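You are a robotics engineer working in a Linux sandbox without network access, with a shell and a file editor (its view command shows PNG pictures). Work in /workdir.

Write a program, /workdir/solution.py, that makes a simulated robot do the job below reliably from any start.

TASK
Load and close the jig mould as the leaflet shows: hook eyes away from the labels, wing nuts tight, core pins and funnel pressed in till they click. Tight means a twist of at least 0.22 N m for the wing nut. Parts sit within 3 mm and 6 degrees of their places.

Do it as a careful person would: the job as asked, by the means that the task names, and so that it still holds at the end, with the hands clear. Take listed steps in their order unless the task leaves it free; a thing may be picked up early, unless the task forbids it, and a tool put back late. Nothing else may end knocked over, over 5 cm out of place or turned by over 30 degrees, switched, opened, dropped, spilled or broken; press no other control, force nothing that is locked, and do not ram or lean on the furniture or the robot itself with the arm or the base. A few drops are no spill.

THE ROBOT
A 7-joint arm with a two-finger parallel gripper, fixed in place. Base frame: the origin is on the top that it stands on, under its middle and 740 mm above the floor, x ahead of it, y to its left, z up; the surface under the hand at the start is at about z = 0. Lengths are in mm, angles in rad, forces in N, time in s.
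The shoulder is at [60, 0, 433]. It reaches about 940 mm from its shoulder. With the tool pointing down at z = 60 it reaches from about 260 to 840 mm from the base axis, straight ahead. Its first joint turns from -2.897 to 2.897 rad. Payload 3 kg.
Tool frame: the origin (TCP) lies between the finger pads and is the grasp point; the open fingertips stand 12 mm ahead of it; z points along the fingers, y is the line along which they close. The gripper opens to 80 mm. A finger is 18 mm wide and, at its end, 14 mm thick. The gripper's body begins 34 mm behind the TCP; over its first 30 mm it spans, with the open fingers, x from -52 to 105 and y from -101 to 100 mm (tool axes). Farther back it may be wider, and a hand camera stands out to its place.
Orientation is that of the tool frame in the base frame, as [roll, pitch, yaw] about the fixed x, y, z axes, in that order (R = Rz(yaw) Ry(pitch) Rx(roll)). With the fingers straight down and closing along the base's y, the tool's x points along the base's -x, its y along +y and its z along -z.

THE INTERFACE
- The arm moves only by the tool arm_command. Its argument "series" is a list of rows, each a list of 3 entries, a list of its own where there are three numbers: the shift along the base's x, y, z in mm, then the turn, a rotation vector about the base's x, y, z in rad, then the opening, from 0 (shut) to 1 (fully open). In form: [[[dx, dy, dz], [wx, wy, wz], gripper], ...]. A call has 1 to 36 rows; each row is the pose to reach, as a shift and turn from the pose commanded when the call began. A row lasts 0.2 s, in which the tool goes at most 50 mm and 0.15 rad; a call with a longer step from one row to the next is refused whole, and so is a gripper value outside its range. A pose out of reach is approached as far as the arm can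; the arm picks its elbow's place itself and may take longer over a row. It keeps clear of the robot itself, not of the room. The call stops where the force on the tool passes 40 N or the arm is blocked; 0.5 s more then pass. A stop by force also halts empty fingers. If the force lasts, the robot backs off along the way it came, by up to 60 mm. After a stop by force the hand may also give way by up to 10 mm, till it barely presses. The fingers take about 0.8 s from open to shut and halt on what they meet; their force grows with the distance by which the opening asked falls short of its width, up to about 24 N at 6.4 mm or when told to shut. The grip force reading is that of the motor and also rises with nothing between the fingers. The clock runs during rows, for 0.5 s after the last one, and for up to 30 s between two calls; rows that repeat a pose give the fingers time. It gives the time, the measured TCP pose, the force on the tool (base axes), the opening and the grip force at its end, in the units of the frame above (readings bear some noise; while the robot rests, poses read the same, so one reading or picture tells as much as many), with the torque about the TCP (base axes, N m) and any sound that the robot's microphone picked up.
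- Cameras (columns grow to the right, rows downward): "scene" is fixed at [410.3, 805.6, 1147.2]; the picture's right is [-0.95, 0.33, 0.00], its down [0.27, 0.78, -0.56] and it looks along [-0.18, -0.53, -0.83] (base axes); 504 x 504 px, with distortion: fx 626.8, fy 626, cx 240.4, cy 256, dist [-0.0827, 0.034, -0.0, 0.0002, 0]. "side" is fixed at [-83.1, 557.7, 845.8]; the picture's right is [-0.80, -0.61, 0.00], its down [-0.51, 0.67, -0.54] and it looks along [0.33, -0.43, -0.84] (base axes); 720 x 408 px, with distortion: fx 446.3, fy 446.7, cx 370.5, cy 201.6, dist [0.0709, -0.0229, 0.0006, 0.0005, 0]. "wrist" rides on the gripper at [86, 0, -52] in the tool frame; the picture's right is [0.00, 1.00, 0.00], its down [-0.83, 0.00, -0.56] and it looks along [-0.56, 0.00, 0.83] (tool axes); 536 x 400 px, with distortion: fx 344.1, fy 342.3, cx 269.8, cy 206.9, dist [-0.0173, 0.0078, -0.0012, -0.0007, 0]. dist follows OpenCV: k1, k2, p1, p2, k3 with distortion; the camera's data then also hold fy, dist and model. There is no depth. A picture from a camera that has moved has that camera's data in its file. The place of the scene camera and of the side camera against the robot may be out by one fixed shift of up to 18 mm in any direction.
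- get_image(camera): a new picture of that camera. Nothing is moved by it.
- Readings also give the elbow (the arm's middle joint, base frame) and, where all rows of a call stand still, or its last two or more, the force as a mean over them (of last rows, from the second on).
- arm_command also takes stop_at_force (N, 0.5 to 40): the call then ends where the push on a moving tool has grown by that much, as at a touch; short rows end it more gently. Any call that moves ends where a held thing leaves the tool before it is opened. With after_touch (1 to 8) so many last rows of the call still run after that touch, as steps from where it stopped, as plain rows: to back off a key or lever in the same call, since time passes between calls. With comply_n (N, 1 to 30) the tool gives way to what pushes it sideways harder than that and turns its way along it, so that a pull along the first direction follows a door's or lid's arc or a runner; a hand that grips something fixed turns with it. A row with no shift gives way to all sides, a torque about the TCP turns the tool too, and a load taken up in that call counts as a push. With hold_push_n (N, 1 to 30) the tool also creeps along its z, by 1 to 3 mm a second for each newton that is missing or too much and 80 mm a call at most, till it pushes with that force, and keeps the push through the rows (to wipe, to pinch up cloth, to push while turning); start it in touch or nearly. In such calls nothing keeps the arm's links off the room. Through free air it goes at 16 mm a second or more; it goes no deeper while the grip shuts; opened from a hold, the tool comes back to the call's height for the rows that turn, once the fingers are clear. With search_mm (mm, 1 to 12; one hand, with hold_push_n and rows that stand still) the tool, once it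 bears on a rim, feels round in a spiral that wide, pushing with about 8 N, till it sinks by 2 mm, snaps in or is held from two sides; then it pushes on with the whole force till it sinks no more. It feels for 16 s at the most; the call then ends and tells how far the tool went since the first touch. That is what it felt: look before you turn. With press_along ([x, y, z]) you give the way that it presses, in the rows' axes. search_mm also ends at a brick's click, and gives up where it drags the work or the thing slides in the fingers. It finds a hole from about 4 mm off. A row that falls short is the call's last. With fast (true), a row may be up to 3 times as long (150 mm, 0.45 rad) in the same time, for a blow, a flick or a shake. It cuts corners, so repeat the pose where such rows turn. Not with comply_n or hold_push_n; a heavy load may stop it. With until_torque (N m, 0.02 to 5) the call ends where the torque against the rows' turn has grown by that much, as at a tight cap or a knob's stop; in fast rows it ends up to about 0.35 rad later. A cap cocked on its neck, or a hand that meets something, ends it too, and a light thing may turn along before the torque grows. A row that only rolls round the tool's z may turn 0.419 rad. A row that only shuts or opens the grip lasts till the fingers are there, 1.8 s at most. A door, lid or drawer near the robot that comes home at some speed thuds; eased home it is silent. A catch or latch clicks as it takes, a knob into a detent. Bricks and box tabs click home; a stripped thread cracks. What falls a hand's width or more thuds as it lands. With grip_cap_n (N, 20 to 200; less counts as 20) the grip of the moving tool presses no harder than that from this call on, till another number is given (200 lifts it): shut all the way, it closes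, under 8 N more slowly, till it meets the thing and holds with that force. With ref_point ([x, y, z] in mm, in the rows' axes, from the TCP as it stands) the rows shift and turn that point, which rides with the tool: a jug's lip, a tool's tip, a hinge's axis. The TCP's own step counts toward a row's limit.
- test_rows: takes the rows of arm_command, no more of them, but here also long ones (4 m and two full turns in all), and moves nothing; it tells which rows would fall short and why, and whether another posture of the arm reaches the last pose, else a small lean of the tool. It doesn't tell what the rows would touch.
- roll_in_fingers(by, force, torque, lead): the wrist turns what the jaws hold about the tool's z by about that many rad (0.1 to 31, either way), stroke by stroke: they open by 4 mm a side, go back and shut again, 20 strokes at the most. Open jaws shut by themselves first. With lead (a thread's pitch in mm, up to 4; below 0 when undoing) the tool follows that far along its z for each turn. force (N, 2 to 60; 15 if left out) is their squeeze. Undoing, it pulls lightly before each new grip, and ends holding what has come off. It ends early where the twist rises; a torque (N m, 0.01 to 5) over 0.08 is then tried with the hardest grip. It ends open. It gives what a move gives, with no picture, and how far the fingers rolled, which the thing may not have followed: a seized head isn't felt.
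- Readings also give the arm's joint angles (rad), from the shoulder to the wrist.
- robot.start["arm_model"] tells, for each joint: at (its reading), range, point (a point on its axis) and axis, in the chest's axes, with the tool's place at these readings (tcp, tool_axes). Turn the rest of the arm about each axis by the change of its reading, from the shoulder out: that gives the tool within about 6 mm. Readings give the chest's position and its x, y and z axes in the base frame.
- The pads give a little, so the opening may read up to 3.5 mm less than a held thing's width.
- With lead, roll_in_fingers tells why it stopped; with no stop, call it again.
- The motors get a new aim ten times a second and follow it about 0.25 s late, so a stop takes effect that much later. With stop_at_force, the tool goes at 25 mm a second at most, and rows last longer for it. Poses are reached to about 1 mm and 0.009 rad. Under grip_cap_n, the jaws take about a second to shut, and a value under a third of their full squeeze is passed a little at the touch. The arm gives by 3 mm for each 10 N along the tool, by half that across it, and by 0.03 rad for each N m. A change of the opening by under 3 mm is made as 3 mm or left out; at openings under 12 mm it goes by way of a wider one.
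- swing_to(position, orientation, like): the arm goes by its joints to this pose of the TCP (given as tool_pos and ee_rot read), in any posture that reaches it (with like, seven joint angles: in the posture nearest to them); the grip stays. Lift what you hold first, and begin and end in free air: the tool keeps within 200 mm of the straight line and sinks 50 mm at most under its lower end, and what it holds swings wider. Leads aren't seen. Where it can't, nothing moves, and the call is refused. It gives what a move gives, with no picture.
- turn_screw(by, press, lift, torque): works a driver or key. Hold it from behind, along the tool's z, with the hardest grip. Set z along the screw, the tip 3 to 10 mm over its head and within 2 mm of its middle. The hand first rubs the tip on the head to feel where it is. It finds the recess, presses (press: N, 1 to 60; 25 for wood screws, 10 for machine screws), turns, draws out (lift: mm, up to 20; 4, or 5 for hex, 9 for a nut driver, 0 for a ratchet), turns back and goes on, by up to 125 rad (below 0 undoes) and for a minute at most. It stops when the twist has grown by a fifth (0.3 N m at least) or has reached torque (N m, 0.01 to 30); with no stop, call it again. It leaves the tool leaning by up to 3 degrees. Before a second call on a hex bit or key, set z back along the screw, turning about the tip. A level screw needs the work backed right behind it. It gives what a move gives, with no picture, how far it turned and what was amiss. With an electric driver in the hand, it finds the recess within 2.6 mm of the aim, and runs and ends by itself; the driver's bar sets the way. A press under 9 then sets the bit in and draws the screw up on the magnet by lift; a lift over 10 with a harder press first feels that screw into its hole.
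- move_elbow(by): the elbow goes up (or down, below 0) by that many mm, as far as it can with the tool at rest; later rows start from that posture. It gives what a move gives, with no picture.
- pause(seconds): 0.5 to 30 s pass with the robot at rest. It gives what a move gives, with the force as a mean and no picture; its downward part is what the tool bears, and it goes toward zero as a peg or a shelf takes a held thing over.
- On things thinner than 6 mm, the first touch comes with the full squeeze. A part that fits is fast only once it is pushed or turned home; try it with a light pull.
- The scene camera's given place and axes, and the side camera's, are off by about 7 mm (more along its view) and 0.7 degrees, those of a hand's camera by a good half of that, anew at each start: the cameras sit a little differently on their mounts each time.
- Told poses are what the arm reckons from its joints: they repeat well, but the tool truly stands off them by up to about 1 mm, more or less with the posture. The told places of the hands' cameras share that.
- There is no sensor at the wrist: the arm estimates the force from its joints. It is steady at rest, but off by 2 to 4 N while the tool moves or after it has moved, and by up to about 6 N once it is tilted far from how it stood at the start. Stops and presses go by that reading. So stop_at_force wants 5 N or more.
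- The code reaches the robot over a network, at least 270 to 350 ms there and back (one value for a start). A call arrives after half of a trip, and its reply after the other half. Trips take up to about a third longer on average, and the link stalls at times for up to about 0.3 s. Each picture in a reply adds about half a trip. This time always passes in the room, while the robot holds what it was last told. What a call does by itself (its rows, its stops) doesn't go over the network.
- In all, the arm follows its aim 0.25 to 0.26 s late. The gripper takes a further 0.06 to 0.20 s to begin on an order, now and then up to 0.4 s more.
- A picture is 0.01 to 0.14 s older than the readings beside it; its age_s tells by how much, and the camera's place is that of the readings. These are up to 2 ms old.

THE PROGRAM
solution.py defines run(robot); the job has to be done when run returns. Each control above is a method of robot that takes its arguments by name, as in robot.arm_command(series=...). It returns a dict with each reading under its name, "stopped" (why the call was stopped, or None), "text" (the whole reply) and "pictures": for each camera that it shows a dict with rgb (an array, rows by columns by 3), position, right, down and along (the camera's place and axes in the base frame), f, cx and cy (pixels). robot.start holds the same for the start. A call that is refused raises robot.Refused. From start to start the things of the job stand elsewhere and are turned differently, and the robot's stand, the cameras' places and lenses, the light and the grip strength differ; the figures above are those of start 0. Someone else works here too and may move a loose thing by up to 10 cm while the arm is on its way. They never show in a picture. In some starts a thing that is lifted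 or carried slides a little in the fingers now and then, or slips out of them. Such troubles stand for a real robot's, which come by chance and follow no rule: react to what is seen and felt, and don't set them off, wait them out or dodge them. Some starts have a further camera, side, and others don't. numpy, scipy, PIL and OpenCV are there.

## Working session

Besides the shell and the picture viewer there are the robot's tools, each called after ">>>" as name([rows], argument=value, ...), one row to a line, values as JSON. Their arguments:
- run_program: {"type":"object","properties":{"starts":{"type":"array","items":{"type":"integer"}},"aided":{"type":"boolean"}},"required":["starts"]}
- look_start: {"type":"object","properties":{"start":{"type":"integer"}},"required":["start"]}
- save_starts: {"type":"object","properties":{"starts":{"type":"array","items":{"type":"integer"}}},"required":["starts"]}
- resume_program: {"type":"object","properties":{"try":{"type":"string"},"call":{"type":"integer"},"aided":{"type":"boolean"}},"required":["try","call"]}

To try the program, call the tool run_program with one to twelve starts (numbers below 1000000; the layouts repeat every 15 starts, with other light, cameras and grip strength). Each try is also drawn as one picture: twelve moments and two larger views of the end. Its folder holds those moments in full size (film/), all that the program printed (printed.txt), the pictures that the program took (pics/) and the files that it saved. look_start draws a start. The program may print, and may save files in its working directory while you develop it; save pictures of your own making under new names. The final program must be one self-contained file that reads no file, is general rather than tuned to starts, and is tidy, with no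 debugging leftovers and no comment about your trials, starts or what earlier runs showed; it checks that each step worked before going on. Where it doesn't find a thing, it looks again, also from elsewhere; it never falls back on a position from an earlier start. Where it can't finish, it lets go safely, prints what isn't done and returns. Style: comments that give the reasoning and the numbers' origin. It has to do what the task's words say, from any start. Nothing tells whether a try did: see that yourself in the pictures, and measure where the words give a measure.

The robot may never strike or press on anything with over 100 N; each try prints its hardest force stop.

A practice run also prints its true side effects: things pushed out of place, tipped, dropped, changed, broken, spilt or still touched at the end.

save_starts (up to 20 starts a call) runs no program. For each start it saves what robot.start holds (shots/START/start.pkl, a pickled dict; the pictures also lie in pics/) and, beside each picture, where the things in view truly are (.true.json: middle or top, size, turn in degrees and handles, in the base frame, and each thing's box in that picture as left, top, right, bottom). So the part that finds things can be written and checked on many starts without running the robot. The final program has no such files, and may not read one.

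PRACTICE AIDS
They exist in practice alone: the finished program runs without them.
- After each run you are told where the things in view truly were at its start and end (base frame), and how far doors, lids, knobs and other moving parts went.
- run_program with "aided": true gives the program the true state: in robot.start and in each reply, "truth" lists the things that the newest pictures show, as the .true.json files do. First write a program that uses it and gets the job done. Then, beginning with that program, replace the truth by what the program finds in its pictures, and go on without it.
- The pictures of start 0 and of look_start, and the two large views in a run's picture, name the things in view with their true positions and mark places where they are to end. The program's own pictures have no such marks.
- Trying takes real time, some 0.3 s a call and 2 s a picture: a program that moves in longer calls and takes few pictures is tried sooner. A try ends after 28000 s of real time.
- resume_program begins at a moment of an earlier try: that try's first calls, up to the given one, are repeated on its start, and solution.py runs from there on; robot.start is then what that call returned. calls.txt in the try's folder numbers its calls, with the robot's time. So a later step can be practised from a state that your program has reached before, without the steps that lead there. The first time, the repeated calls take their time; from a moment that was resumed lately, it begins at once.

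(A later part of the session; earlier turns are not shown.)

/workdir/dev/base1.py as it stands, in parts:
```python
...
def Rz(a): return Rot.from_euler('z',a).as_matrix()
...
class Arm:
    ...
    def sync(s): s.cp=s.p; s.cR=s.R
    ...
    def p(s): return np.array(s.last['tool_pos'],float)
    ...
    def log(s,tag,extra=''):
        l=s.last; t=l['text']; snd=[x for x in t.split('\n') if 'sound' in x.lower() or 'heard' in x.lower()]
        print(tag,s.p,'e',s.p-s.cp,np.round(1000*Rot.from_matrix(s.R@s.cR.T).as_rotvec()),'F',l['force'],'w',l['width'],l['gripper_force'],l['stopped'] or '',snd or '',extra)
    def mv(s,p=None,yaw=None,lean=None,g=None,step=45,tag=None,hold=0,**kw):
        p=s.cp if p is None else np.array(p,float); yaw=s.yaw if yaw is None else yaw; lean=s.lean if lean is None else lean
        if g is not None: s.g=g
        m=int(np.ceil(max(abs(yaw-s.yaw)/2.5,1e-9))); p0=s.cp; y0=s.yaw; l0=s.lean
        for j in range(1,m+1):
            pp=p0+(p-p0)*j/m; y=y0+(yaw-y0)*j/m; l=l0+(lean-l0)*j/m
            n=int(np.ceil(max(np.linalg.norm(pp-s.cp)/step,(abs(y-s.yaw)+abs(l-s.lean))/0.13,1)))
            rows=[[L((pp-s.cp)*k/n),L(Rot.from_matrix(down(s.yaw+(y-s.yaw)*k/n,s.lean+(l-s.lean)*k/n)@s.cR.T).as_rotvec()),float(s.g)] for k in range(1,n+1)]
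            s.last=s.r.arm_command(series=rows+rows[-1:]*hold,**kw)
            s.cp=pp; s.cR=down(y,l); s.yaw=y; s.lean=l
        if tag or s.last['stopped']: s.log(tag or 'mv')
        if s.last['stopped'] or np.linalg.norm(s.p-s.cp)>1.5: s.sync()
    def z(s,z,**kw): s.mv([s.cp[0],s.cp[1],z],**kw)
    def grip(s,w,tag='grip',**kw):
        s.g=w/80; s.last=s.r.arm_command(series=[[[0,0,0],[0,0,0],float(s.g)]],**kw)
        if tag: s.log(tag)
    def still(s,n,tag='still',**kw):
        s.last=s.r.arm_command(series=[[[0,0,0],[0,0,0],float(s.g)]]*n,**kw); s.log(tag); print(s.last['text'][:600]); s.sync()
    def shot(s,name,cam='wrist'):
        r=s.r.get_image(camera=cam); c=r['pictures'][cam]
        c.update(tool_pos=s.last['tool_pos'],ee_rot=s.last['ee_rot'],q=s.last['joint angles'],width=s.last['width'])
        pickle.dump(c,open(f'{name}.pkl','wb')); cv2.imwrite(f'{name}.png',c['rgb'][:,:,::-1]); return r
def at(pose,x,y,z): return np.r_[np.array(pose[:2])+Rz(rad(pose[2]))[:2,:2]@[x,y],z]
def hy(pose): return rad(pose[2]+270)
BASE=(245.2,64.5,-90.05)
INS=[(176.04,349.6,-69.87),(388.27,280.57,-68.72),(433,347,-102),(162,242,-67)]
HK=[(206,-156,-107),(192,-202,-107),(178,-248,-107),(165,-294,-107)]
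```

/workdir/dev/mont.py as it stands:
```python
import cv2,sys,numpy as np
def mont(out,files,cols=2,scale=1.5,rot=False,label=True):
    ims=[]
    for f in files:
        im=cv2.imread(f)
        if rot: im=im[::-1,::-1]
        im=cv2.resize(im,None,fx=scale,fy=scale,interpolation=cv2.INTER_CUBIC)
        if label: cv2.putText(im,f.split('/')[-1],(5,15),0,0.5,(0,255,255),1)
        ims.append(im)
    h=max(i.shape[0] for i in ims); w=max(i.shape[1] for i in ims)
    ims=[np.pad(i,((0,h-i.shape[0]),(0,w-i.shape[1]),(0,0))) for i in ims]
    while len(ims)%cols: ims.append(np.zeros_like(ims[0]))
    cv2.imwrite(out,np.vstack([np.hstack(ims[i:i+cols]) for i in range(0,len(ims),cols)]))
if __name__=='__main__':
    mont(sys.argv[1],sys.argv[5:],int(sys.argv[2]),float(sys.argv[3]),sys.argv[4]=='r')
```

```bash
cd /workdir; cat dev/base1.py > solution.py; cat >> solution.py <<'E'
def run(robot):
    a=Arm(robot)
    a.mv([300,200,100])
    for k,gy in ((0,-14),(3,25)):
        P=INS[k]
        a.mv([260,300,100]); a.mv(at(P,0,gy,100),hy(P),g=55/80); a.z(22,tag='down',stop_at_force=8)
        a.grip(0,tag=None); a.z(90); a.mv([260,260,95])
        x=(k-1.5)*48
        a.mv(at(BASE,x,gy,95),hy(BASE)); a.z(60); a.z(53)
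        a.z(30,step=3,stop_at_force=10,tag='in')
        a.grip(36,tag=None); a.z(60); a.mv(at(BASE,x,-8,60),g=12/80,hold=2); a.z(38,stop_at_force=25,tag='press'); a.z(95)
    for k in range(2):
        P=HK[k]
        a.mv([260,-120,95],g=16/80); a.mv(at(P,-9,6,60),hy(P)); a.z(45); a.shot(f'h{k}a'); a.z(28,tag='hdown',stop_at_force=8); a.shot(f'h{k}b')
        a.grip(0); a.shot(f'h{k}c'); a.z(95); a.shot(f'h{k}d')
        x=(k-1.5)*48
        a.mv([260,-120,95]); a.mv(at(BASE,x-9,6,95),hy(BASE)); a.z(60); a.z(53);a.shot(f'h{k}e')
        a.z(36,step=3,stop_at_force=6,tag='hin'); a.shot(f'h{k}f'); a.grip(6); a.z(95); a.shot(f'h{k}g')
E
sed -i "s/l\['stopped'\] or ''/(l['stopped'] or '')[:60]/" dev/base1.py solution.py
```

```text
(no output)
```

>>> resume_program(try="runs/008_start0", call=69, aided=true)

```text
start 0: the program ran to its end; ended at 190 s after 71 calls; force stops 0; side effects: none; picture: runs/009_start0/film.png
truly, at the start (base frame, mm): mould base middle [245.0, 65.0, 32.0], turned -90.0 degrees; cavity insert middle [176.0, 350.0, 9.0], turned -70.0 degrees; heavy jig hook middle [206.0, -156.0, 19.0], turned -107.0 degrees; cavity insert middle [388.0, 281.0, 9.0], turned -69.0 degrees; heavy jig hook middle [192.0, -202.0, 19.0], turned -107.0 degrees; cavity insert middle [433.0, 347.0, 9.0], turned -102.0 degrees; heavy jig hook middle [178.0, -248.0, 19.0], turned -107.0 degrees; cavity insert middle [162.0, 242.0, 9.0], turned -67.0 degrees; heavy jig hook middle [165.0, -294.0, 19.0], turned -107.0 degrees; dowel pin middle [358.0, -174.0, 27.0], turned -85.0 degrees; dowel pin middle [361.0, -222.0, 27.0], turned -85.0 degrees; mould cover middle [421.0, 62.0, 16.0], turned -87.0 degrees; thick washer middle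 [190.0, 421.0, 4.0], turned -96.0 degrees; thick washer middle [256.0, 437.0, 4.0], turned -118.0 degrees; wing nut middle [314.0, 334.0, 11.0], turned -49.0 degrees; wing nut middle [335.0, 413.0, 11.0], turned -106.0 degrees
truly, at the end (base frame, mm): mould base middle [217.0, 49.0, 32.0], turned -95.0 degrees; cavity insert middle [224.0, 120.0, 27.0], turned -95.0 degrees; heavy jig hook middle [244.0, 136.0, 33.0], turned -92.0 degrees; cavity insert middle [219.0, 73.0, 27.0], turned -95.0 degrees; heavy jig hook middle [245.0, 86.0, 31.0], turned -90.0 degrees; cavity insert middle [215.0, 25.0, 27.0], turned -95.0 degrees; cavity insert middle [162.0, 242.0, 9.0], turned -67.0 degrees; dowel pin middle [358.0, -174.0, 27.0], turned -85.0 degrees; dowel pin middle [361.0, -222.0, 27.0], turned -85.0 degrees; mould cover middle [421.0, 62.0, 16.0], turned -87.0 degrees; thick washer middle [190.0, 421.0, 4.0], turned -96.0 degrees; thick washer middle [256.0, 437.0, 4.0], turned -118.0 degrees; wing nut middle [314.0, 334.0, 11.0], turned -49.0 degrees; wing nut middle [335.0, 413.0, 11.0], turned -106.0 degrees; core pin middle [314.0, -322.0, 21.0], turned -85.0 degrees; pouring funnel middle [367.0, -293.0, 23.0], turned -85.0 degrees
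down [162.5 346.   21.9] e [-0.4   1.22 -0.1 ] [-1. -1. -0.] F [-0.2, 0.0, 0.1] w 55.1 0.1   
in [231.2 137.   45.3] e [-0.06  0.49 15.3 ] [ 9. -2. -1.] F [0.0, -2.2, -2.4] w 31.5 24.4 stopped in row 5: the force on the tool changed by as much a  
press [238.1 136.9  48.3] e [ 0.84  0.39 10.3 ] [-6. -3.  1.] F [-1.6, -0.6, 2.7] w 11.4 0.1 stopped in row 1: the force on the tool changed by as much a  
down [185.  250.9  58.3] e [-0.01 -0.87 36.3 ] [-6.  1. -0.] F [-0.2, -0.4, -0.8] w 55.5 0.1   
in [269.9  -7.2  30.3] e [-0.24  0.32  0.3 ] [9. 2. 3.] F [-0.7, 0.2, 0.8] w 0.0 18.1   
press [238.4  -8.8  38.6] e [-0.2 -1.   0.6] [11.  3.  8.] F [1.6, -3.2, -10.1] w 2.7 0.0   
hdown [ 214.8 -147.7   27.5] e [ 0.43  1.45 -0.5 ] [-5.  2. -5.] F [-0.9, -1.0, -0.5] w 15.6 0.0   
grip [ 214.8 -147.8   27.7] e [ 0.  -0.1  0.2] [0. 0. 0.] F [-1.0, -1.1, -0.6] w 0.8 24.0   
hin [251.2 144.4  48.1] e [-0.2  0.6 12.1] [-7.  0.  1.] F [0.3, -0.8, 1.7] w 0.8 24.0 stopped in row 4: the force on the tool changed by as much a  
grip [251.2 144.4  48.2] e [0.  0.  0.1] [0. 0. 0.] F [0.4, -0.5, 1.2] w 5.7 0.1   
hdown [ 200.8 -196.    28.4] e [ 0.43 -0.85  0.4 ] [4. 1. 7.] F [-1.1, -1.4, -0.6] w 15.6 0.1   
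grip [ 200.9 -196.    28.6] e [ 0.53 -0.85  0.6 ] [ 3. -1.  7.] F [-1.0, -1.5, -0.5] w 0.8 23.7   
hin [251.8  96.6  48.3] e [-0.5  0.4 12.3] [ 1. -0. -1.] F [0.0, -0.4, 1.2] w 0.8 23.6 stopped in row 4: the force on the tool changed by as much a  
grip [251.8  96.6  48.4] e [0.  0.  0.1] [0. 0. 0.] F [0.0, -0.5, 1.5] w 5.7 0.0
```

```bash
cd /workdir; R=runs/009_start0; python3 dev/mont.py view/m1.png 3 1.15 r $R/h0a.png $R/h0b.png $R/h0c.png $R/h0d.png $R/h1d.png $R/h1g.png; cat $R/calls.txt | sed -n 68,100p | tr '\n' ';'
```

```text
68 84.3 s arm_command;69 84.6 s get_image;70 86.3 s arm_command;71 88.5 s arm_command;72 89.9 s arm_command;73 94.6 s arm_command;74 96.5 s arm_command;75 97.8 s arm_command;76 99.2 s arm_command;77 100.8 s arm_command;78 101.8 s arm_command;79 102.8 s arm_command;80 104.7 s arm_command;81 106.4 s arm_command;82 107.5 s arm_command;83 108.9 s arm_command;84 110.8 s arm_command;85 112.0 s arm_command;86 114.4 s arm_command;87 116.2 s arm_command;88 118.8 s arm_command;89 120.2 s arm_command;90 121.3 s arm_command;91 123.3 s arm_command;92 126.1 s arm_command;93 127.3 s arm_command;94 128.3 s arm_command;95 130.7 s arm_command;96 136.6 s arm_command;97 137.6 s arm_command;98 139.0 s arm_command;99 140.8 s arm_command;100 142.2 s arm_command;
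```

View /workdir/view/m1.png

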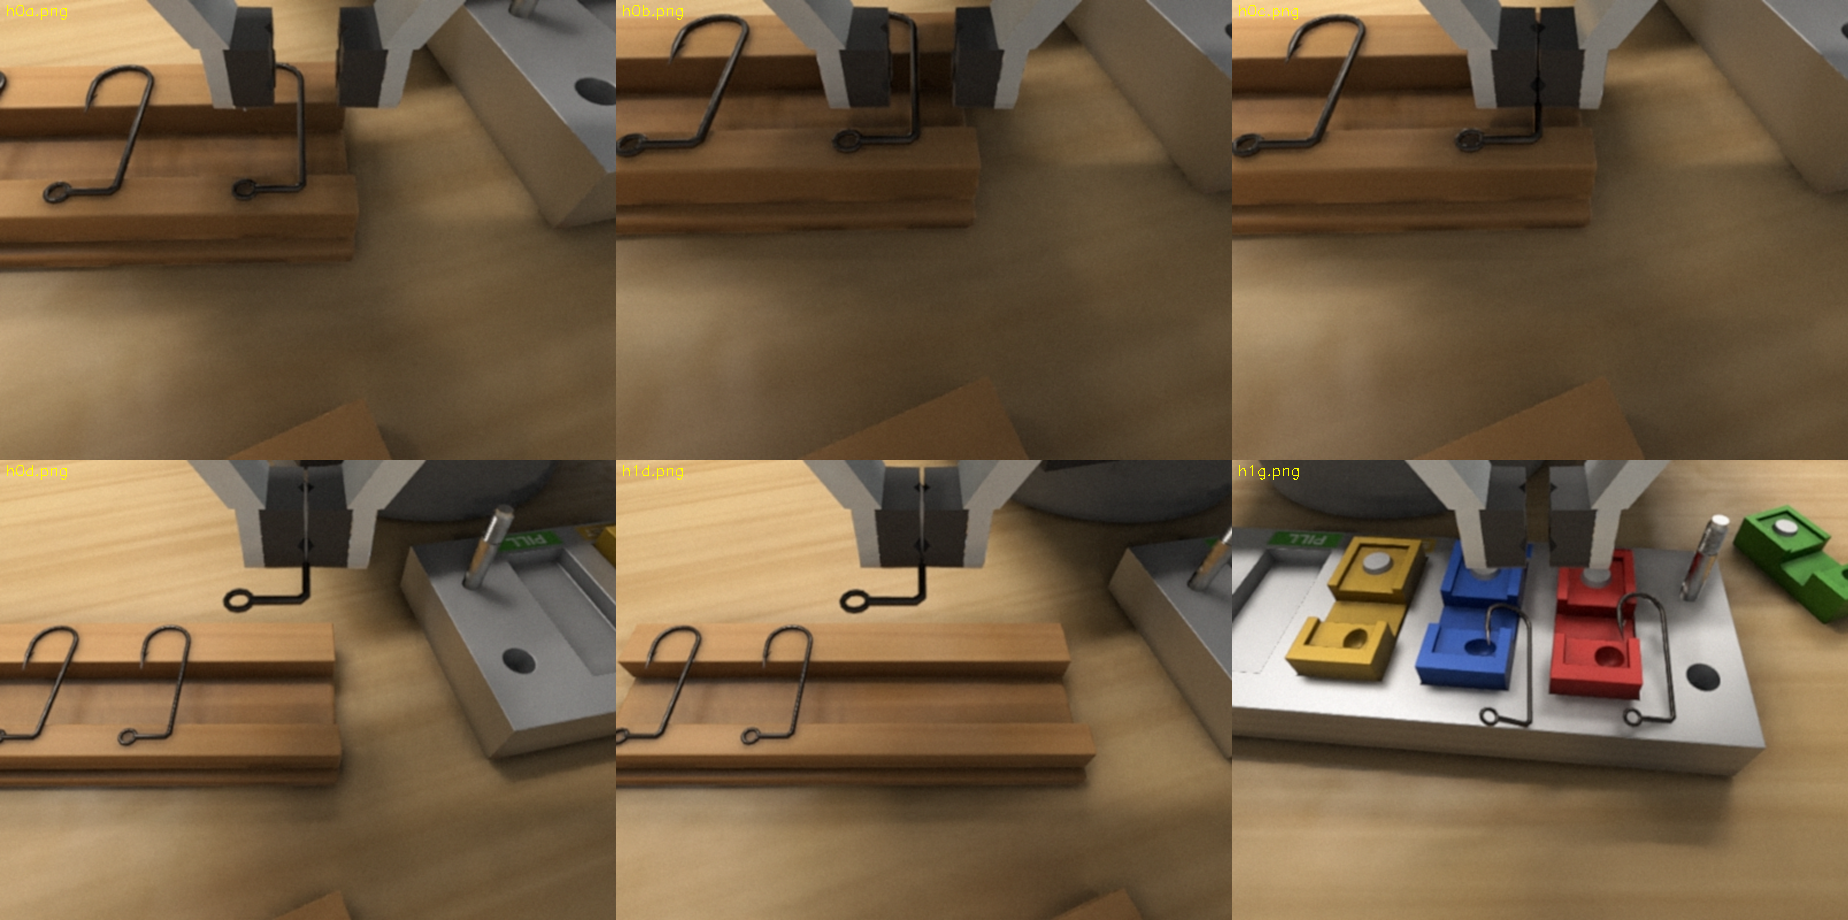

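```bash
cd /workdir; python3 - <<'E'
s=open('dev/base1.py').read()
s=s.replace("""        if s.last['stopped'] or np.linalg.norm(s.p-s.cp)>1.5: s.sync()""","""        if not s.last['stopped'] and np.linalg.norm(s.p-s.cp)>4 and not kw: s.log('SHORT'); print(s.last['text']); raise RuntimeError('short')
        if s.last['stopped']: s.sync()""")
open('dev/base1.py','w').write(s)
E
cat dev/base1.py > solution.py; cat >> solution.py <<'E'
def run(robot):
    a=Arm(robot)
    a.mv([300,200,100])
    for k,gy,ln in ((0,-14,0),(3,25,-0.2)):
        P=INS[k]
        a.mv([260,300,100]); a.mv(at(P,0,gy,100),hy(P),ln,g=55/80); a.z(23)
        a.grip(0); a.z(90); a.mv([260,260,95])
        x=(k-1.5)*48
        a.mv(at(BASE,x,gy,95),hy(BASE)); a.z(60); a.z(53)
        a.z(30,step=3,stop_at_force=10,tag='in')
        a.grip(36,tag=None); a.z(60); a.mv(at(BASE,x,-8,60),lean=0,g=12/80,hold=2); a.z(38,stop_at_force=25,tag='press'); a.z(95)
    a.mv([280,0,95],g=1); a.shot('allins')
    for k in range(4):
        P=HK[k]
        a.mv([260,-120,95],g=16/80); a.mv(at(P,-9,6.5,70),hy(P)); a.z(45); a.z(28.5)
        a.grip(0,tag=None); a.z(95); a.shot(f'h{k}d')
        x=(k-1.5)*48
        a.mv([260,-120,95]); a.mv(at(BASE,x-9,6,95),hy(BASE)); a.z(60); a.z(53,tag='over');a.shot(f'h{k}e')
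        a.z(38,step=3,stop_at_force=6,tag='hin'); a.shot(f'h{k}f'); a.grip(6,tag=None); a.z(75); a.mv(a.cp+[0,0,15],g=0.6); a.shot(f'h{k}g')
E
```

```text
(no output)
```

>>> resume_program(try="runs/008_start0", call=69, aided=true)

```text
start 0: the program ran to its end; ended at 222 s after 105 calls; force stops 2, the hardest at 455 N; side effects: none; picture: runs/010_start0/film.png
truly, at the start (base frame, mm): mould base middle [245.0, 65.0, 32.0], turned -90.0 degrees; cavity insert middle [176.0, 350.0, 9.0], turned -70.0 degrees; heavy jig hook middle [206.0, -156.0, 19.0], turned -107.0 degrees; cavity insert middle [388.0, 281.0, 9.0], turned -69.0 degrees; heavy jig hook middle [192.0, -202.0, 19.0], turned -107.0 degrees; cavity insert middle [433.0, 347.0, 9.0], turned -102.0 degrees; heavy jig hook middle [178.0, -248.0, 19.0], turned -107.0 degrees; cavity insert middle [162.0, 242.0, 9.0], turned -67.0 degrees; heavy jig hook middle [165.0, -294.0, 19.0], turned -107.0 degrees; dowel pin middle [358.0, -174.0, 27.0], turned -85.0 degrees; dowel pin middle [361.0, -222.0, 27.0], turned -85.0 degrees; mould cover middle [421.0, 62.0, 16.0], turned -87.0 degrees; thick washer middle [190.0, 421.0, 4.0], turned -96.0 degrees; thick washer middle [256.0, 437.0, 4.0], turned -118.0 degrees; wing nut middle [314.0, 334.0, 11.0], turned -49.0 degrees; wing nut middle [335.0, 413.0, 11.0], turned -106.0 degrees
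truly, at the end (base frame, mm): mould base middle [245.0, 65.0, 32.0], turned -90.0 degrees; cavity insert middle [245.0, 137.0, 27.0], turned -90.0 degrees; heavy jig hook middle [245.0, 136.0, 36.0], turned -90.0 degrees; cavity insert middle [245.0, 89.0, 28.0], turned -90.0 degrees; heavy jig hook middle [240.0, 88.0, 36.0], turned -90.0 degrees; cavity insert middle [245.0, 41.0, 28.0], turned -90.0 degrees; heavy jig hook middle [234.0, 40.0, 37.0], turned -91.0 degrees; cavity insert middle [245.0, -7.0, 27.0], turned -91.0 degrees; heavy jig hook middle [243.0, -7.0, 35.0], turned -92.0 degrees; dowel pin middle [358.0, -174.0, 27.0], turned -85.0 degrees; dowel pin middle [361.0, -222.0, 27.0], turned -85.0 degrees; mould cover middle [421.0, 62.0, 16.0], turned -87.0 degrees; thick washer middle [190.0, 421.0, 4.0], turned -96.0 degrees; thick washer middle [256.0, 437.0, 4.0], turned -118.0 degrees; wing nut middle [314.0, 334.0, 11.0], turned -49.0 degrees; wing nut middle [335.0, 413.0, 11.0], turned -106.0 degrees
grip [163.2 345.3  23.1] e [0.3  0.52 0.1 ] [1. 0. 2.] F [0.1, -1.2, -0.5] w 31.5 24.3   
in [231.5 137.   45.4] e [ 0.24  0.49 15.4 ] [ 7. -3.  6.] F [0.5, -3.6, -3.7] w 31.5 24.4 stopped in row 5: the force on the tool changed by as much a  
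press [237.5 137.   48.3] e [ 0.24  0.49 10.3 ] [-2. -2. -3.] F [0.8, -1.5, 1.2] w 11.4 0.1 stopped in row 1: the force on the tool changed by as much a  
mv [184.9 251.2  29.8] e [-0.11 -0.57  6.8 ] [-11.  -0.  -3.] F [-1.2, 0.0, 0.8] w 55.5 0.1 stopped in row 2: the force on the tool passed its limit at   
grip [185.1 251.1  29.8] e [ 0.2 -0.1  0. ] [1. 3. 1.] F [-0.8, -0.2, 1.2] w 31.2 23.8   
in [270.3  -6.7  47.8] e [ 0.16  0.82 17.8 ] [ 4.  5. -3.] F [-1.6, 0.4, -0.8] w 31.2 23.8 stopped in row 4: the force on the tool changed by as much a  
press [235.7  -7.8  48.4] e [-1.44 -0.31 10.4 ] [-2.  0. -1.] F [-0.5, -1.2, 0.0] w 12.2 0.0 stopped in row 1: the force on the tool passed its limit at   
over [251.2 144.9  52.1] e [-0.07 -0.59 -0.9 ] [ 4.  3. -1.] F [-1.0, 0.2, 1.4] w 0.8 24.1   
hin [252.2 145.   48. ] e [ 0.93 -0.49 10.  ] [ 4.  3. -1.] F [-0.2, -0.8, 1.2] w 0.8 23.8 stopped in row 3: the force on the tool changed by as much a  
over [250.1  97.8  53. ] e [-1.13  0.31  0.  ] [-4. -2.  3.] F [-0.6, -0.3, -0.1] w 0.8 23.2   
hin [250.7  98.   45.6] e [-0.53  0.51  7.6 ] [-4. -0.  3.] F [-1.5, 0.2, 0.9] w 0.8 23.6 stopped in row 4: the force on the tool changed by as much a  
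over [250.9  48.6  53.3] e [-0.29 -0.89  0.3 ] [ 1. -2. -6.] F [0.3, -0.9, 0.8] w 0.8 23.3   
hin [250.4  48.7  49.1] e [-0.79 -0.79 11.1 ] [ 1. -0. -6.] F [-0.7, -1.0, 1.0] w 0.8 23.4 stopped in row 3: the force on the tool changed by as much a  
over [251.3   2.   52.8] e [ 0.15  0.51 -0.2 ] [ 2. -3.  4.] F [0.0, -0.6, 1.1] w 0.8 24.0   
hin [251.9   1.6  48.2] e [ 0.75  0.11 10.2 ] [ 4. -3.  3.] F [-0.4, 0.0, -0.4] w 0.8 24.0 stopped in row 4: the force on the tool changed by as much a
```

```bash
cd /workdir; R=runs/010_start0; python3 dev/mont.py view/m1.png 3 1.15 r $R/h1e.png $R/h1f.png $R/h1g.png $R/h2e.png $R/h2f.png $R/h3g.png; cat $R/calls.txt | sed -n 85,125p | tr '\n' ';'
```

```text
85 109.3 s arm_command;86 111.7 s arm_command;87 114.3 s arm_command;88 115.8 s arm_command;89 117.2 s arm_command;90 118.5 s arm_command;91 119.7 s arm_command;92 122.5 s arm_command;93 124.4 s arm_command;94 125.4 s arm_command;95 127.1 s arm_command;96 128.3 s arm_command;97 129.4 s arm_command;98 131.0 s arm_command;99 132.8 s arm_command;100 134.0 s arm_command;101 135.5 s arm_command;102 135.8 s get_image;103 137.5 s arm_command;104 138.9 s arm_command;105 140.0 s arm_command;106 141.0 s arm_command;107 142.2 s arm_command;108 143.5 s arm_command;109 143.8 s get_image;110 145.2 s arm_command;111 148.0 s arm_command;112 149.8 s arm_command;113 150.8 s arm_command;114 151.1 s get_image;115 152.8 s arm_command;116 153.1 s get_image;117 154.7 s arm_command;118 155.8 s arm_command;119 157.3 s arm_command;120 157.7 s get_image;121 160.2 s arm_command;122 161.7 s arm_command;123 162.7 s arm_command;124 163.7 s arm_command;125 164.9 s arm_command;
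```

View /workdir/view/m1.png

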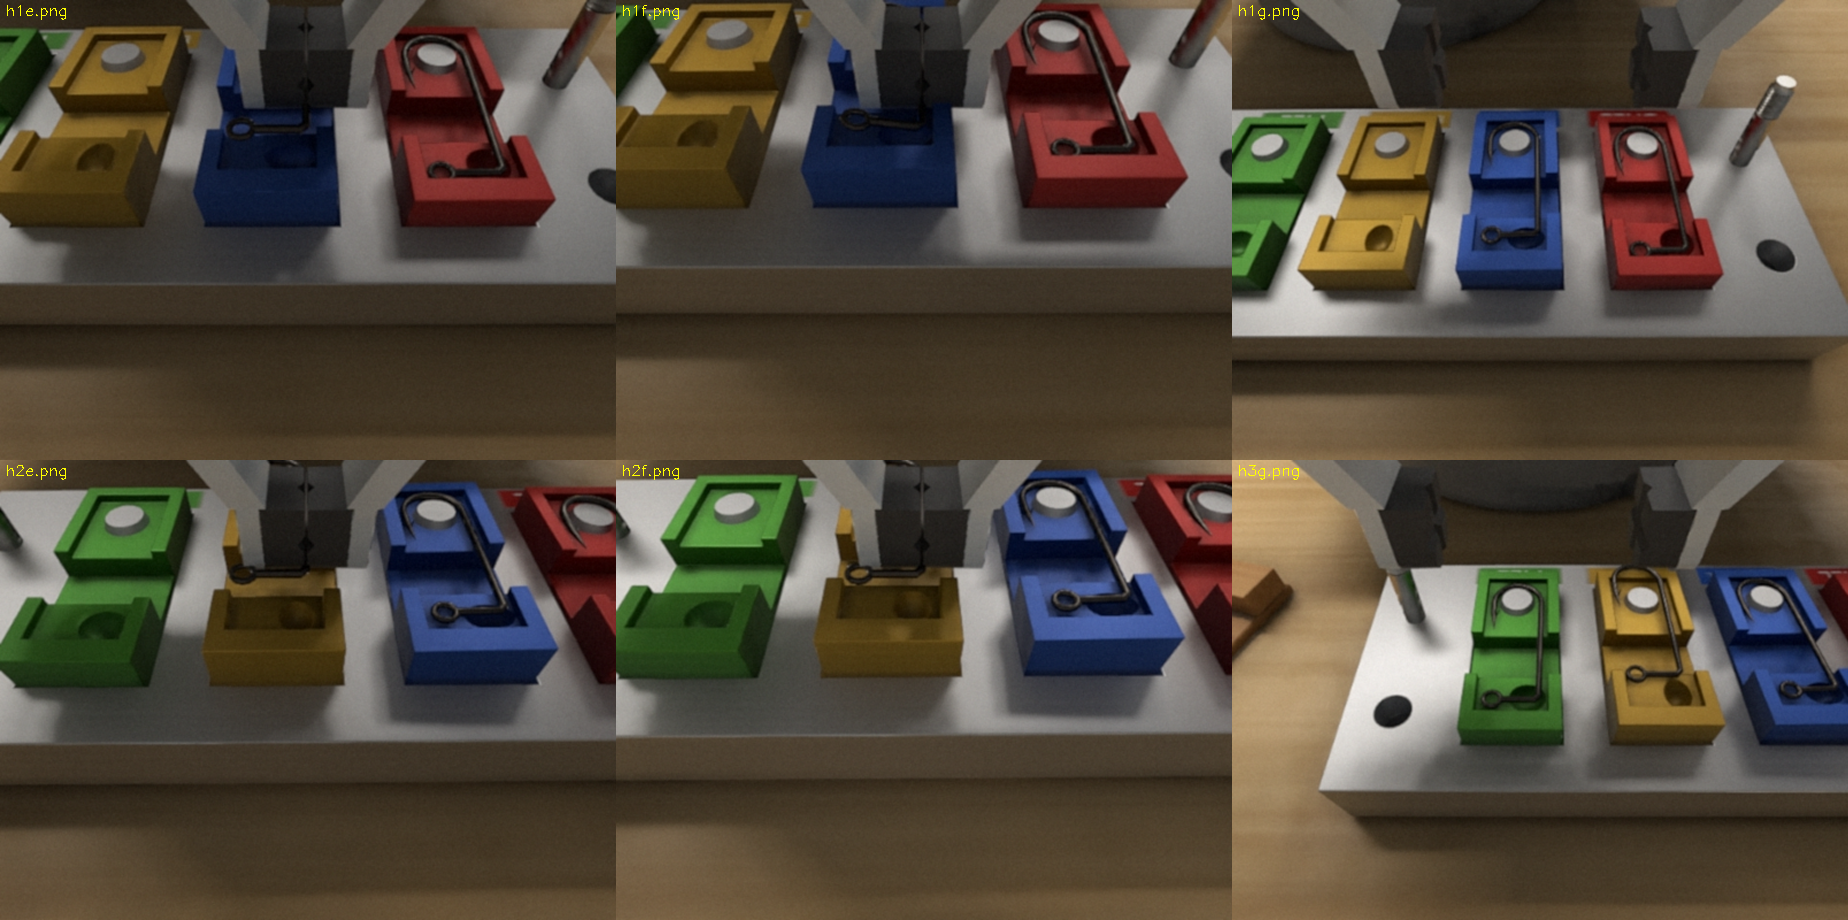

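```bash
cd /workdir; R=runs/010_start0; python3 - <<'E'
import cv2,numpy as np
R='/workdir/runs/010_start0/'
rows=[]
for s in 'def':
    rows.append(np.hstack([cv2.resize(cv2.imread(R+f'h{k}{s}.png')[::-1,::-1][0:230,150:380],None,fx=1.8,fy=1.8,interpolation=cv2.INTER_CUBIC) for k in range(4)]))
cv2.imwrite('/workdir/view/m1.png',np.vstack(rows[:2]))
E
```

```text
(no output)
```

View /workdir/view/m1.png

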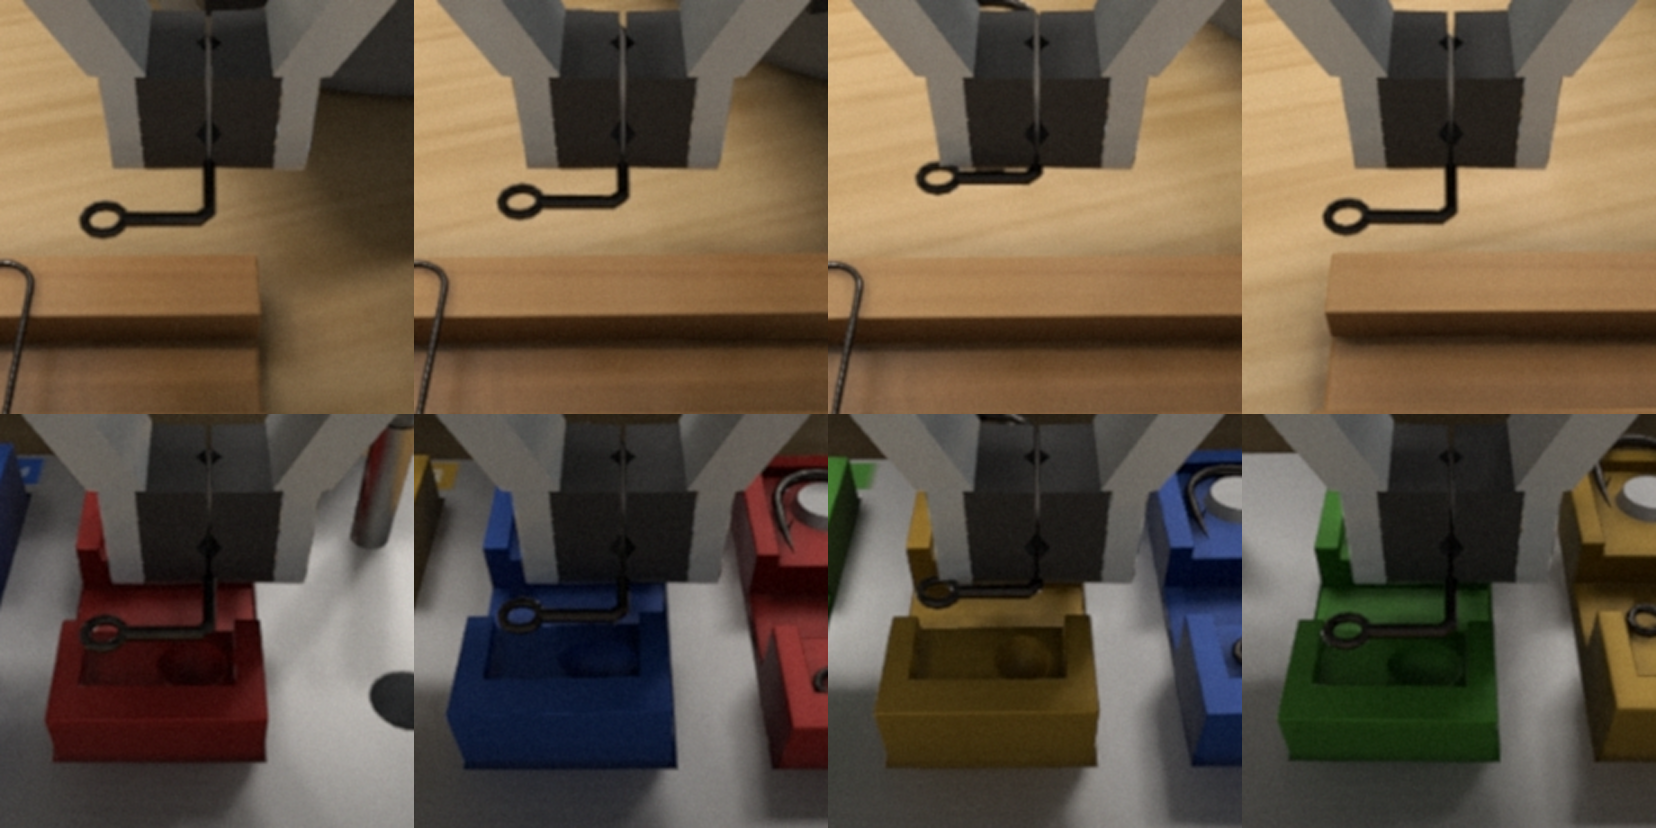

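```bash
cd /workdir; sed -i "s/(l\['stopped'\] or '')\[:60\]/(l['stopped'] or '').replace('the force on the tool','F')[:60]/" dev/base1.py; cat >> dev/base1.py <<'E'
def truth(a,name,near,tag=None):
    r=a.shot(tag) if tag else a.r.get_image(camera='wrist')
    T=[t for t in r['truth'] if name in t['name']]
    t=min(T,key=lambda t:np.linalg.norm(np.array(t['centre'][:2])-near[:2])); return np.r_[t['centre'][:2],t['yaw'],t['centre'][2],t['tilt']]
def rel(a,P): return Rz(-(a.yaw-1.5*pi))[:2,:2]@(a.p[:2]-P[:2])
E
cat dev/base1.py > solution.py; cat >> solution.py <<'E'
def run(robot):
    a=Arm(robot)
    a.mv([260,-120,95],g=16/80)
    for n,(k,z,dx,w) in enumerate([(1,28.5,0,16),(1,28.5,1.5,16),(1,28.5,-1.5,16),(1,27,0,16),(2,28.5,0,16),(2,29.5,0,16),(2,26,0,16),(2,26,1.5,16),(2,28.5,0,8),(3,28.5,0,16)]):
        a.mv(at(HK[k],-9,6.5,60),hy(HK[k]),g=w/80); P=truth(a,'hook',np.array(HK[k]))
        a.mv(at(P,-9+dx,6,45),hy(P)); a.z(z); r0=rel(a,P); z0=a.p[2]
        a.grip(0,tag=None); Q=truth(a,'hook',P,f'g{n}a'); r1=rel(a,Q); wd=a.last['width']
        a.z(60); Q2=truth(a,'hook',P,f'g{n}b'); r2=rel(a,Q2)
        print(k,z,z0,dx,'before',r0,'gripped',r1,Q[2:],'lifted',r2,Q2[2:],round(a.p[2]-Q2[3],1),wd)
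        a.mv(at(HK[k],*r2,40)); a.z(z+0.5); a.grip(16,tag=None); a.z(60)
    # push the rack sideways
    P=HK[3]; a.mv(at(P,-24,58,60),g=0); a.shot('r0'); a.z(22); a.mv(at(P,-24,38,22),stop_at_force=12,step=3,tag='rack'); a.mv(at(P,-24,58,22)); a.z(60); a.shot('r1')
    print(truth(a,'hook',np.array(P)))
E
```

```text
(no output)
```

>>> resume_program(try="runs/010_start0", call=102, aided=true)

```text
start 0: the program ran to its end; ended at 263 s after 129 calls; force stops 2, the hardest at 455 N; side effects: none; picture: runs/011_start0/film.png
truly, at the start (base frame, mm): mould base middle [245.0, 65.0, 32.0], turned -90.0 degrees; cavity insert middle [176.0, 350.0, 9.0], turned -70.0 degrees; heavy jig hook middle [206.0, -156.0, 19.0], turned -107.0 degrees; cavity insert middle [388.0, 281.0, 9.0], turned -69.0 degrees; heavy jig hook middle [192.0, -202.0, 19.0], turned -107.0 degrees; cavity insert middle [433.0, 347.0, 9.0], turned -102.0 degrees; heavy jig hook middle [178.0, -248.0, 19.0], turned -107.0 degrees; cavity insert middle [162.0, 242.0, 9.0], turned -67.0 degrees; heavy jig hook middle [165.0, -294.0, 19.0], turned -107.0 degrees; dowel pin middle [358.0, -174.0, 27.0], turned -85.0 degrees; dowel pin middle [361.0, -222.0, 27.0], turned -85.0 degrees; mould cover middle [421.0, 62.0, 16.0], turned -87.0 degrees; thick washer middle [190.0, 421.0, 4.0], turned -96.0 degrees; thick washer middle [256.0, 437.0, 4.0], turned -118.0 degrees; wing nut middle [314.0, 334.0, 11.0], turned -49.0 degrees; wing nut middle [335.0, 413.0, 11.0], turned -106.0 degrees
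truly, at the end (base frame, mm): mould base middle [245.0, 65.0, 32.0], turned -90.0 degrees; cavity insert middle [245.0, 137.0, 27.0], turned -90.0 degrees; heavy jig hook middle [205.0, -155.0, 19.0], turned -108.0 degrees; cavity insert middle [245.0, 89.0, 28.0], turned -90.0 degrees; heavy jig hook middle [190.0, -200.0, 19.0], turned -109.0 degrees; cavity insert middle [245.0, 41.0, 28.0], turned -90.0 degrees; heavy jig hook middle [175.0, -246.0, 19.0], turned -110.0 degrees; cavity insert middle [245.0, -7.0, 27.0], turned -91.0 degrees; heavy jig hook middle [160.0, -292.0, 19.0], turned -108.0 degrees; dowel pin middle [358.0, -174.0, 27.0], turned -85.0 degrees; dowel pin middle [361.0, -222.0, 27.0], turned -85.0 degrees; mould cover middle [421.0, 62.0, 16.0], turned -87.0 degrees; thick washer middle [190.0, 421.0, 4.0], turned -96.0 degrees; thick washer middle [256.0, 437.0, 4.0], turned -118.0 degrees; wing nut middle [314.0, 334.0, 11.0], turned -49.0 degrees; wing nut middle [335.0, 413.0, 11.0], turned -106.0 degrees
1 28.5 28.4 0 before [-8.49  5.87] gripped [-8.46  5.78] [-107.   19.    0.] lifted [-9.38  5.71] [-107.   51.    0.] 8.8 0.8
1 28.5 28.0 1.5 before [-7.32  6.03] gripped [-9.18  6.9 ] [-108.   19.    0.] lifted [-8.27  5.72] [-108.   51.    0.] 8.6 0.8
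1 28.5 28.1 -1.5 before [-10.45   6.59] gripped [-9.16  5.86] [-108.   19.    0.] lifted [-9.09  6.62] [-108.   51.    0.] 8.9 0.8
1 27 26.2 0 before [-9.22  6.68] gripped [-9.28  6.55] [-108.   19.    0.] lifted [-9.34  6.43] [-108.   53.    0.] 7.2 0.8
2 28.5 27.7 0 before [-9.17  6.4 ] gripped [-9.36  6.34] [-107.   19.    0.] lifted [-9.16  6.71] [-107.   51.    0.] 8.6 0.8
2 29.5 29.1 0 before [-9.15  5.99] gripped [-9.63  6.88] [-107.   19.    0.] lifted [-9.1   6.52] [-107.   51.    0.] 9.3 0.8
2 26 24.9 0 before [-8.74  7.05] gripped [-9.18  6.08] [-107.   19.    0.] lifted [-9.    5.51] [-107.   54.    0.] 5.5 1.1
2 26 25.2 1.5 before [-6.97  6.57] gripped [-9.25  6.77] [-108.   19.    0.] lifted [-9.31  6.65] [-108.   53.    0.] 6.6 1.1
2 28.5 28.1 0 before [-9.16  6.17] gripped [-9.16  6.17] [-108.   19.    0.] lifted [-8.81  6.08] [-108.   50.    0.] 10.0 0.8
3 28.5 27.7 0 before [-9.13  6.62] gripped [-8.98  6.46] [-107.   19.    0.] lifted [-8.79  6.52] [-107.   51.    0.] 8.9 0.8
rack [ 208.6 -282.7   21.7] e [ 0.24 -0.54 -0.3 ] [-3.  1. -2.] F [-0.6, -0.8, -0.2] w 0.0 18.9   
[ 160. -292. -108.   19.    0.]
```

```bash
cd /workdir; cat dev/base1.py > solution.py; cat >> solution.py <<'E'
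DW=[(357.94,-174.2,-90),(361.75,-222.09,-90)]
def run(robot):
    a=Arm(robot)
    for k in range(4):
        a.mv([260,-120,95],g=16/80); a.mv(at(HK[k],-9,6.5,60),hy(HK[k])); P=truth(a,'hook',np.array(HK[k]))
        a.mv(at(P,-9,6.5,40)); a.z(28.5,step=5)
        a.grip(0,tag=None); a.z(95)
        x=(k-1.5)*48
        a.mv([260,-120,95]); a.mv(at(BASE,x-9,6,95),hy(BASE)); a.z(60); r=rel(a,truth(a,'hook',a.p,f'h{k}e')); print('inhand',r)
        a.mv(at(BASE,x-9,r[1]-1,53))
        a.z(45,step=2,stop_at_force=6,tag='hin'); a.shot(f'h{k}f'); a.grip(12,tag=None); a.z(75); a.mv(a.cp+[0,0,15],g=0.6); a.shot(f'h{k}g')
    a.mv([280,0,95],g=1); a.shot('hooksA'); a.mv([280,130,95]); a.shot('hooksB')
    for k in range(2):
        P=DW[k]; s=(1,-1)[k]
        a.mv([300,-120,110],g=30/80); a.mv(at(P,0,0,90),hy(P)); a.shot(f'd{k}a'); a.z(55); a.z(44,step=5,tag='ddown'); a.grip(0); a.shot(f'd{k}b'); a.z(75,step=8,tag='dup'); a.z(115); a.shot(f'd{k}c')
        a.mv(at(BASE,s*113,24,115),hy(BASE)); a.z(75); a.z(68,tag='over'); a.shot(f'd{k}d')
        a.z(40,step=2,stop_at_force=8,tag='din'); a.shot(f'd{k}e')
        a.still(12,hold_push_n=20); a.shot(f'd{k}f')
        a.grip(20,tag=None); a.z(100); print(truth(a,'dowel',a.p,f'd{k}g'))
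E
```

```text
(no output)
```

>>> resume_program(try="runs/010_start0", call=102, aided=true)

```text
start 0: the program crashed; ended at 260 s after 96 calls; force stops 0; side effects: none; picture: runs/012_start0/film.png
truly, at the start (base frame, mm): mould base middle [245.0, 65.0, 32.0], turned -90.0 degrees; cavity insert middle [176.0, 350.0, 9.0], turned -70.0 degrees; heavy jig hook middle [206.0, -156.0, 19.0], turned -107.0 degrees; cavity insert middle [388.0, 281.0, 9.0], turned -69.0 degrees; heavy jig hook middle [192.0, -202.0, 19.0], turned -107.0 degrees; cavity insert middle [433.0, 347.0, 9.0], turned -102.0 degrees; heavy jig hook middle [178.0, -248.0, 19.0], turned -107.0 degrees; cavity insert middle [162.0, 242.0, 9.0], turned -67.0 degrees; heavy jig hook middle [165.0, -294.0, 19.0], turned -107.0 degrees; dowel pin middle [358.0, -174.0, 27.0], turned -85.0 degrees; dowel pin middle [361.0, -222.0, 27.0], turned -85.0 degrees; mould cover middle [421.0, 62.0, 16.0], turned -87.0 degrees; thick washer middle [190.0, 421.0, 4.0], turned -96.0 degrees; thick washer middle [256.0, 437.0, 4.0], turned -118.0 degrees; wing nut middle [314.0, 334.0, 11.0], turned -49.0 degrees; wing nut middle [335.0, 413.0, 11.0], turned -106.0 degrees
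truly, at the end (base frame, mm): mould base middle [245.0, 65.0, 32.0], turned -90.0 degrees; cavity insert middle [245.0, 137.0, 27.0], turned -90.0 degrees; heavy jig hook middle [245.0, 135.0, 36.0], turned -90.0 degrees; cavity insert middle [245.0, 89.0, 28.0], turned -90.0 degrees; heavy jig hook middle [244.0, 89.0, 37.0], turned -91.0 degrees; cavity insert middle [245.0, 41.0, 28.0], turned -90.0 degrees; heavy jig hook middle [241.0, 41.0, 36.0], turned -91.0 degrees; cavity insert middle [245.0, -7.0, 27.0], turned -91.0 degrees; heavy jig hook middle [243.0, -7.0, 35.0], turned -92.0 degrees; dowel pin middle [269.0, -48.0, 34.0], turned -84.0 degrees; dowel pin middle [361.0, -222.0, 27.0], turned -85.0 degrees; mould cover middle [421.0, 62.0, 16.0], turned -87.0 degrees; thick washer middle [190.0, 421.0, 4.0], turned -96.0 degrees; thick washer middle [256.0, 437.0, 4.0], turned -118.0 degrees; wing nut middle [314.0, 334.0, 11.0], turned -49.0 degrees; wing nut middle [335.0, 413.0, 11.0], turned -106.0 degrees
 0.   -0.1 ] [1. 2. 2.] F [-0.5, -1.5, 0.9] w 30.0 0.0   
grip [ 358.9 -174.2   44.1] e [0.96 0.   0.1 ] [1. 2. 2.] F [-0.6, -1.5, 1.5] w 11.0 23.9   
dup [ 358.5 -174.2   75.7] e [0.56 0.   0.7 ] [1. 2. 2.] F [-0.9, -1.4, 0.2] w 11.0 24.0   
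over [270.1 -48.1  68.1] e [1.   0.42 0.1 ] [-2.  4. -1.] F [-0.9, -1.5, -0.1] w 11.0 23.7   
din [269.8 -47.6  61.6] e [ 0.7   0.92 21.6 ] [-2.  4. -1.] F [-1.0, 0.9, 0.1] w 11.0 23.8 stopped in row 6: F changed by as much as was asked; the com  
still [269.7 -47.9  49.1] e [ -0.1  -0.3 -12.5] [ 1. -0. -2.] F [-1.5, -1.6, 16.9] w 11.4 24.8   
time_s: 255.2
tool_pos: [269.7, -47.9, 49.1]
ee_rot: [3.141, 0.004, -0.004]
force: [-1.5, -1.6, 16.9]
mean force: [-0.42, 0.42, 12.64]
torque: [0.06, -0.1, -0.08]
width: 11.4
gripper_force: 24.8
joint angles: [-0.948, 0.632, 0.325, 2.726, -2.34, 0.269, -1.464]
elbow: [227.0, -188.1, 642.0]
joints allow a turn about the tool's z of: [2.967, -2.967]
chest position: [-0.3, 0.1, 433.0]
chest axes: [[1.0, 0.0, 0.0002], [0.0, 1.0, 0.0], [-0.0002, 0.0, 1.0]]
stops so far: 2, the hardest at 455 N
SHORT [269.8 -47.6  94.5] e [ 0.1  0.3 -5.5] [-2.  4. -1.] F [-0.2, -0.9, -1.1] w 20.1 0.1   
time_s: 259.4
tool_pos: [269.8, -47.6, 94.5]
ee_rot: [3.14, 0.004, -0.002]
force: [-0.2, -0.9, -1.1]
torque: [0.02, -0.01, -0.22]
width: 20.1
gripper_force: 0.1
joint angles: [-0.876, 0.421, 0.271, 2.819, -2.203, 0.14, -1.56]
elbow: [206.0, -140.9, 689.0]
joints allow a turn about the tool's z of: [4.189, -2.967]
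chest position: [-0.2, 0.1, 433.0]
chest axes: [[1.0, 0.0, 0.0], [0.0, 1.0, 0.0], [0.0, 0.0, 1.0]]
stops so far: 2, the hardest at 455 N
Traceback (most recent call last):
  File "solution.py", line 72, in run
    a.grip(20,tag=None); a.z(100); print(truth(a,'dowel',a.p,f'd{k}g'))
                         ~~~^^^^^
  File "solution.py", line 34, in z
    def z(s,z,**kw): s.mv([s.cp[0],s.cp[1],z],**kw)
                     ~~~~^^^^^^^^^^^^^^^^^^^^^^^^^^
  File "solution.py", line 32, in mv
    if not s.last['stopped'] and np.linalg.norm(s.p-s.cp)>4 and not kw: s.log('SHORT'); print(s.last['text']); raise RuntimeError('short')
                                                                                                               ^^^^^^^^^^^^^^^^^^^^^^^^^^^
RuntimeError: short
```

```bash
cd /workdir; R=runs/012_start0; head -10 $R/printed.txt; python3 - <<'E'
import cv2,numpy as np
R='/workdir/runs/012_start0/'
rows=[]
for s in 'efg':
    rows.append(np.hstack([cv2.resize(cv2.imread(R+f'h{k}{s}.png')[::-1,::-1][(0 if s!='g' else 80):(200 if s!='g' else 280),150:380],None,fx=2,fy=2,interpolation=cv2.INTER_CUBIC) for k in range(4)]))
im=np.vstack(rows); im=(255*(im/255.)**0.7).astype(np.uint8)
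cv2.imwrite('/workdir/view/m1.png',im)
E
```

```text
inhand [-9.41  7.29]
hin [252.2 144.9  48.1] e [ 0.64 -0.59  3.1 ] [-2. -0.  5.] F [0.5, -0.5, 1.2] w 0.8 23.9 stopped in row 4: F changed by as much as was asked; the com  
inhand [-9.61  6.39]
hin [250.8  97.9  46.5] e [0.18 0.4  1.5 ] [ 2.  4. -2.] F [-1.2, 0.3, 0.7] w 0.8 24.2 stopped in row 4: F changed by as much as was asked; the com  
inhand [-9.31  5.99]
hin [250.   49.7  49.3] e [-0.18  0.2   4.3 ] [-2. -2. -2.] F [-1.0, -0.4, 0.8] w 0.8 23.8 stopped in row 4: F changed by as much as was asked; the com  
inhand [-9.51  6.59]
hin [249.9   1.4  48.1] e [-0.84 -0.1   3.1 ] [-2. -5.  1.] F [-0.5, -0.4, -0.1] w 0.8 24.0 stopped in row 4: F changed by as much as was asked; the com  
ddown [ 359.1 -174.2   43.9] e [ 1.16  0.   -0.1 ] [1. 2. 2.] F [-0.5, -1.5, 0.9] w 30.0 0.0   
grip [ 358.9 -174.2   44.1] e [0.96 0.   0.1 ] [1. 2. 2.] F [-0.6, -1.5, 1.5] w 11.0 23.9   
```

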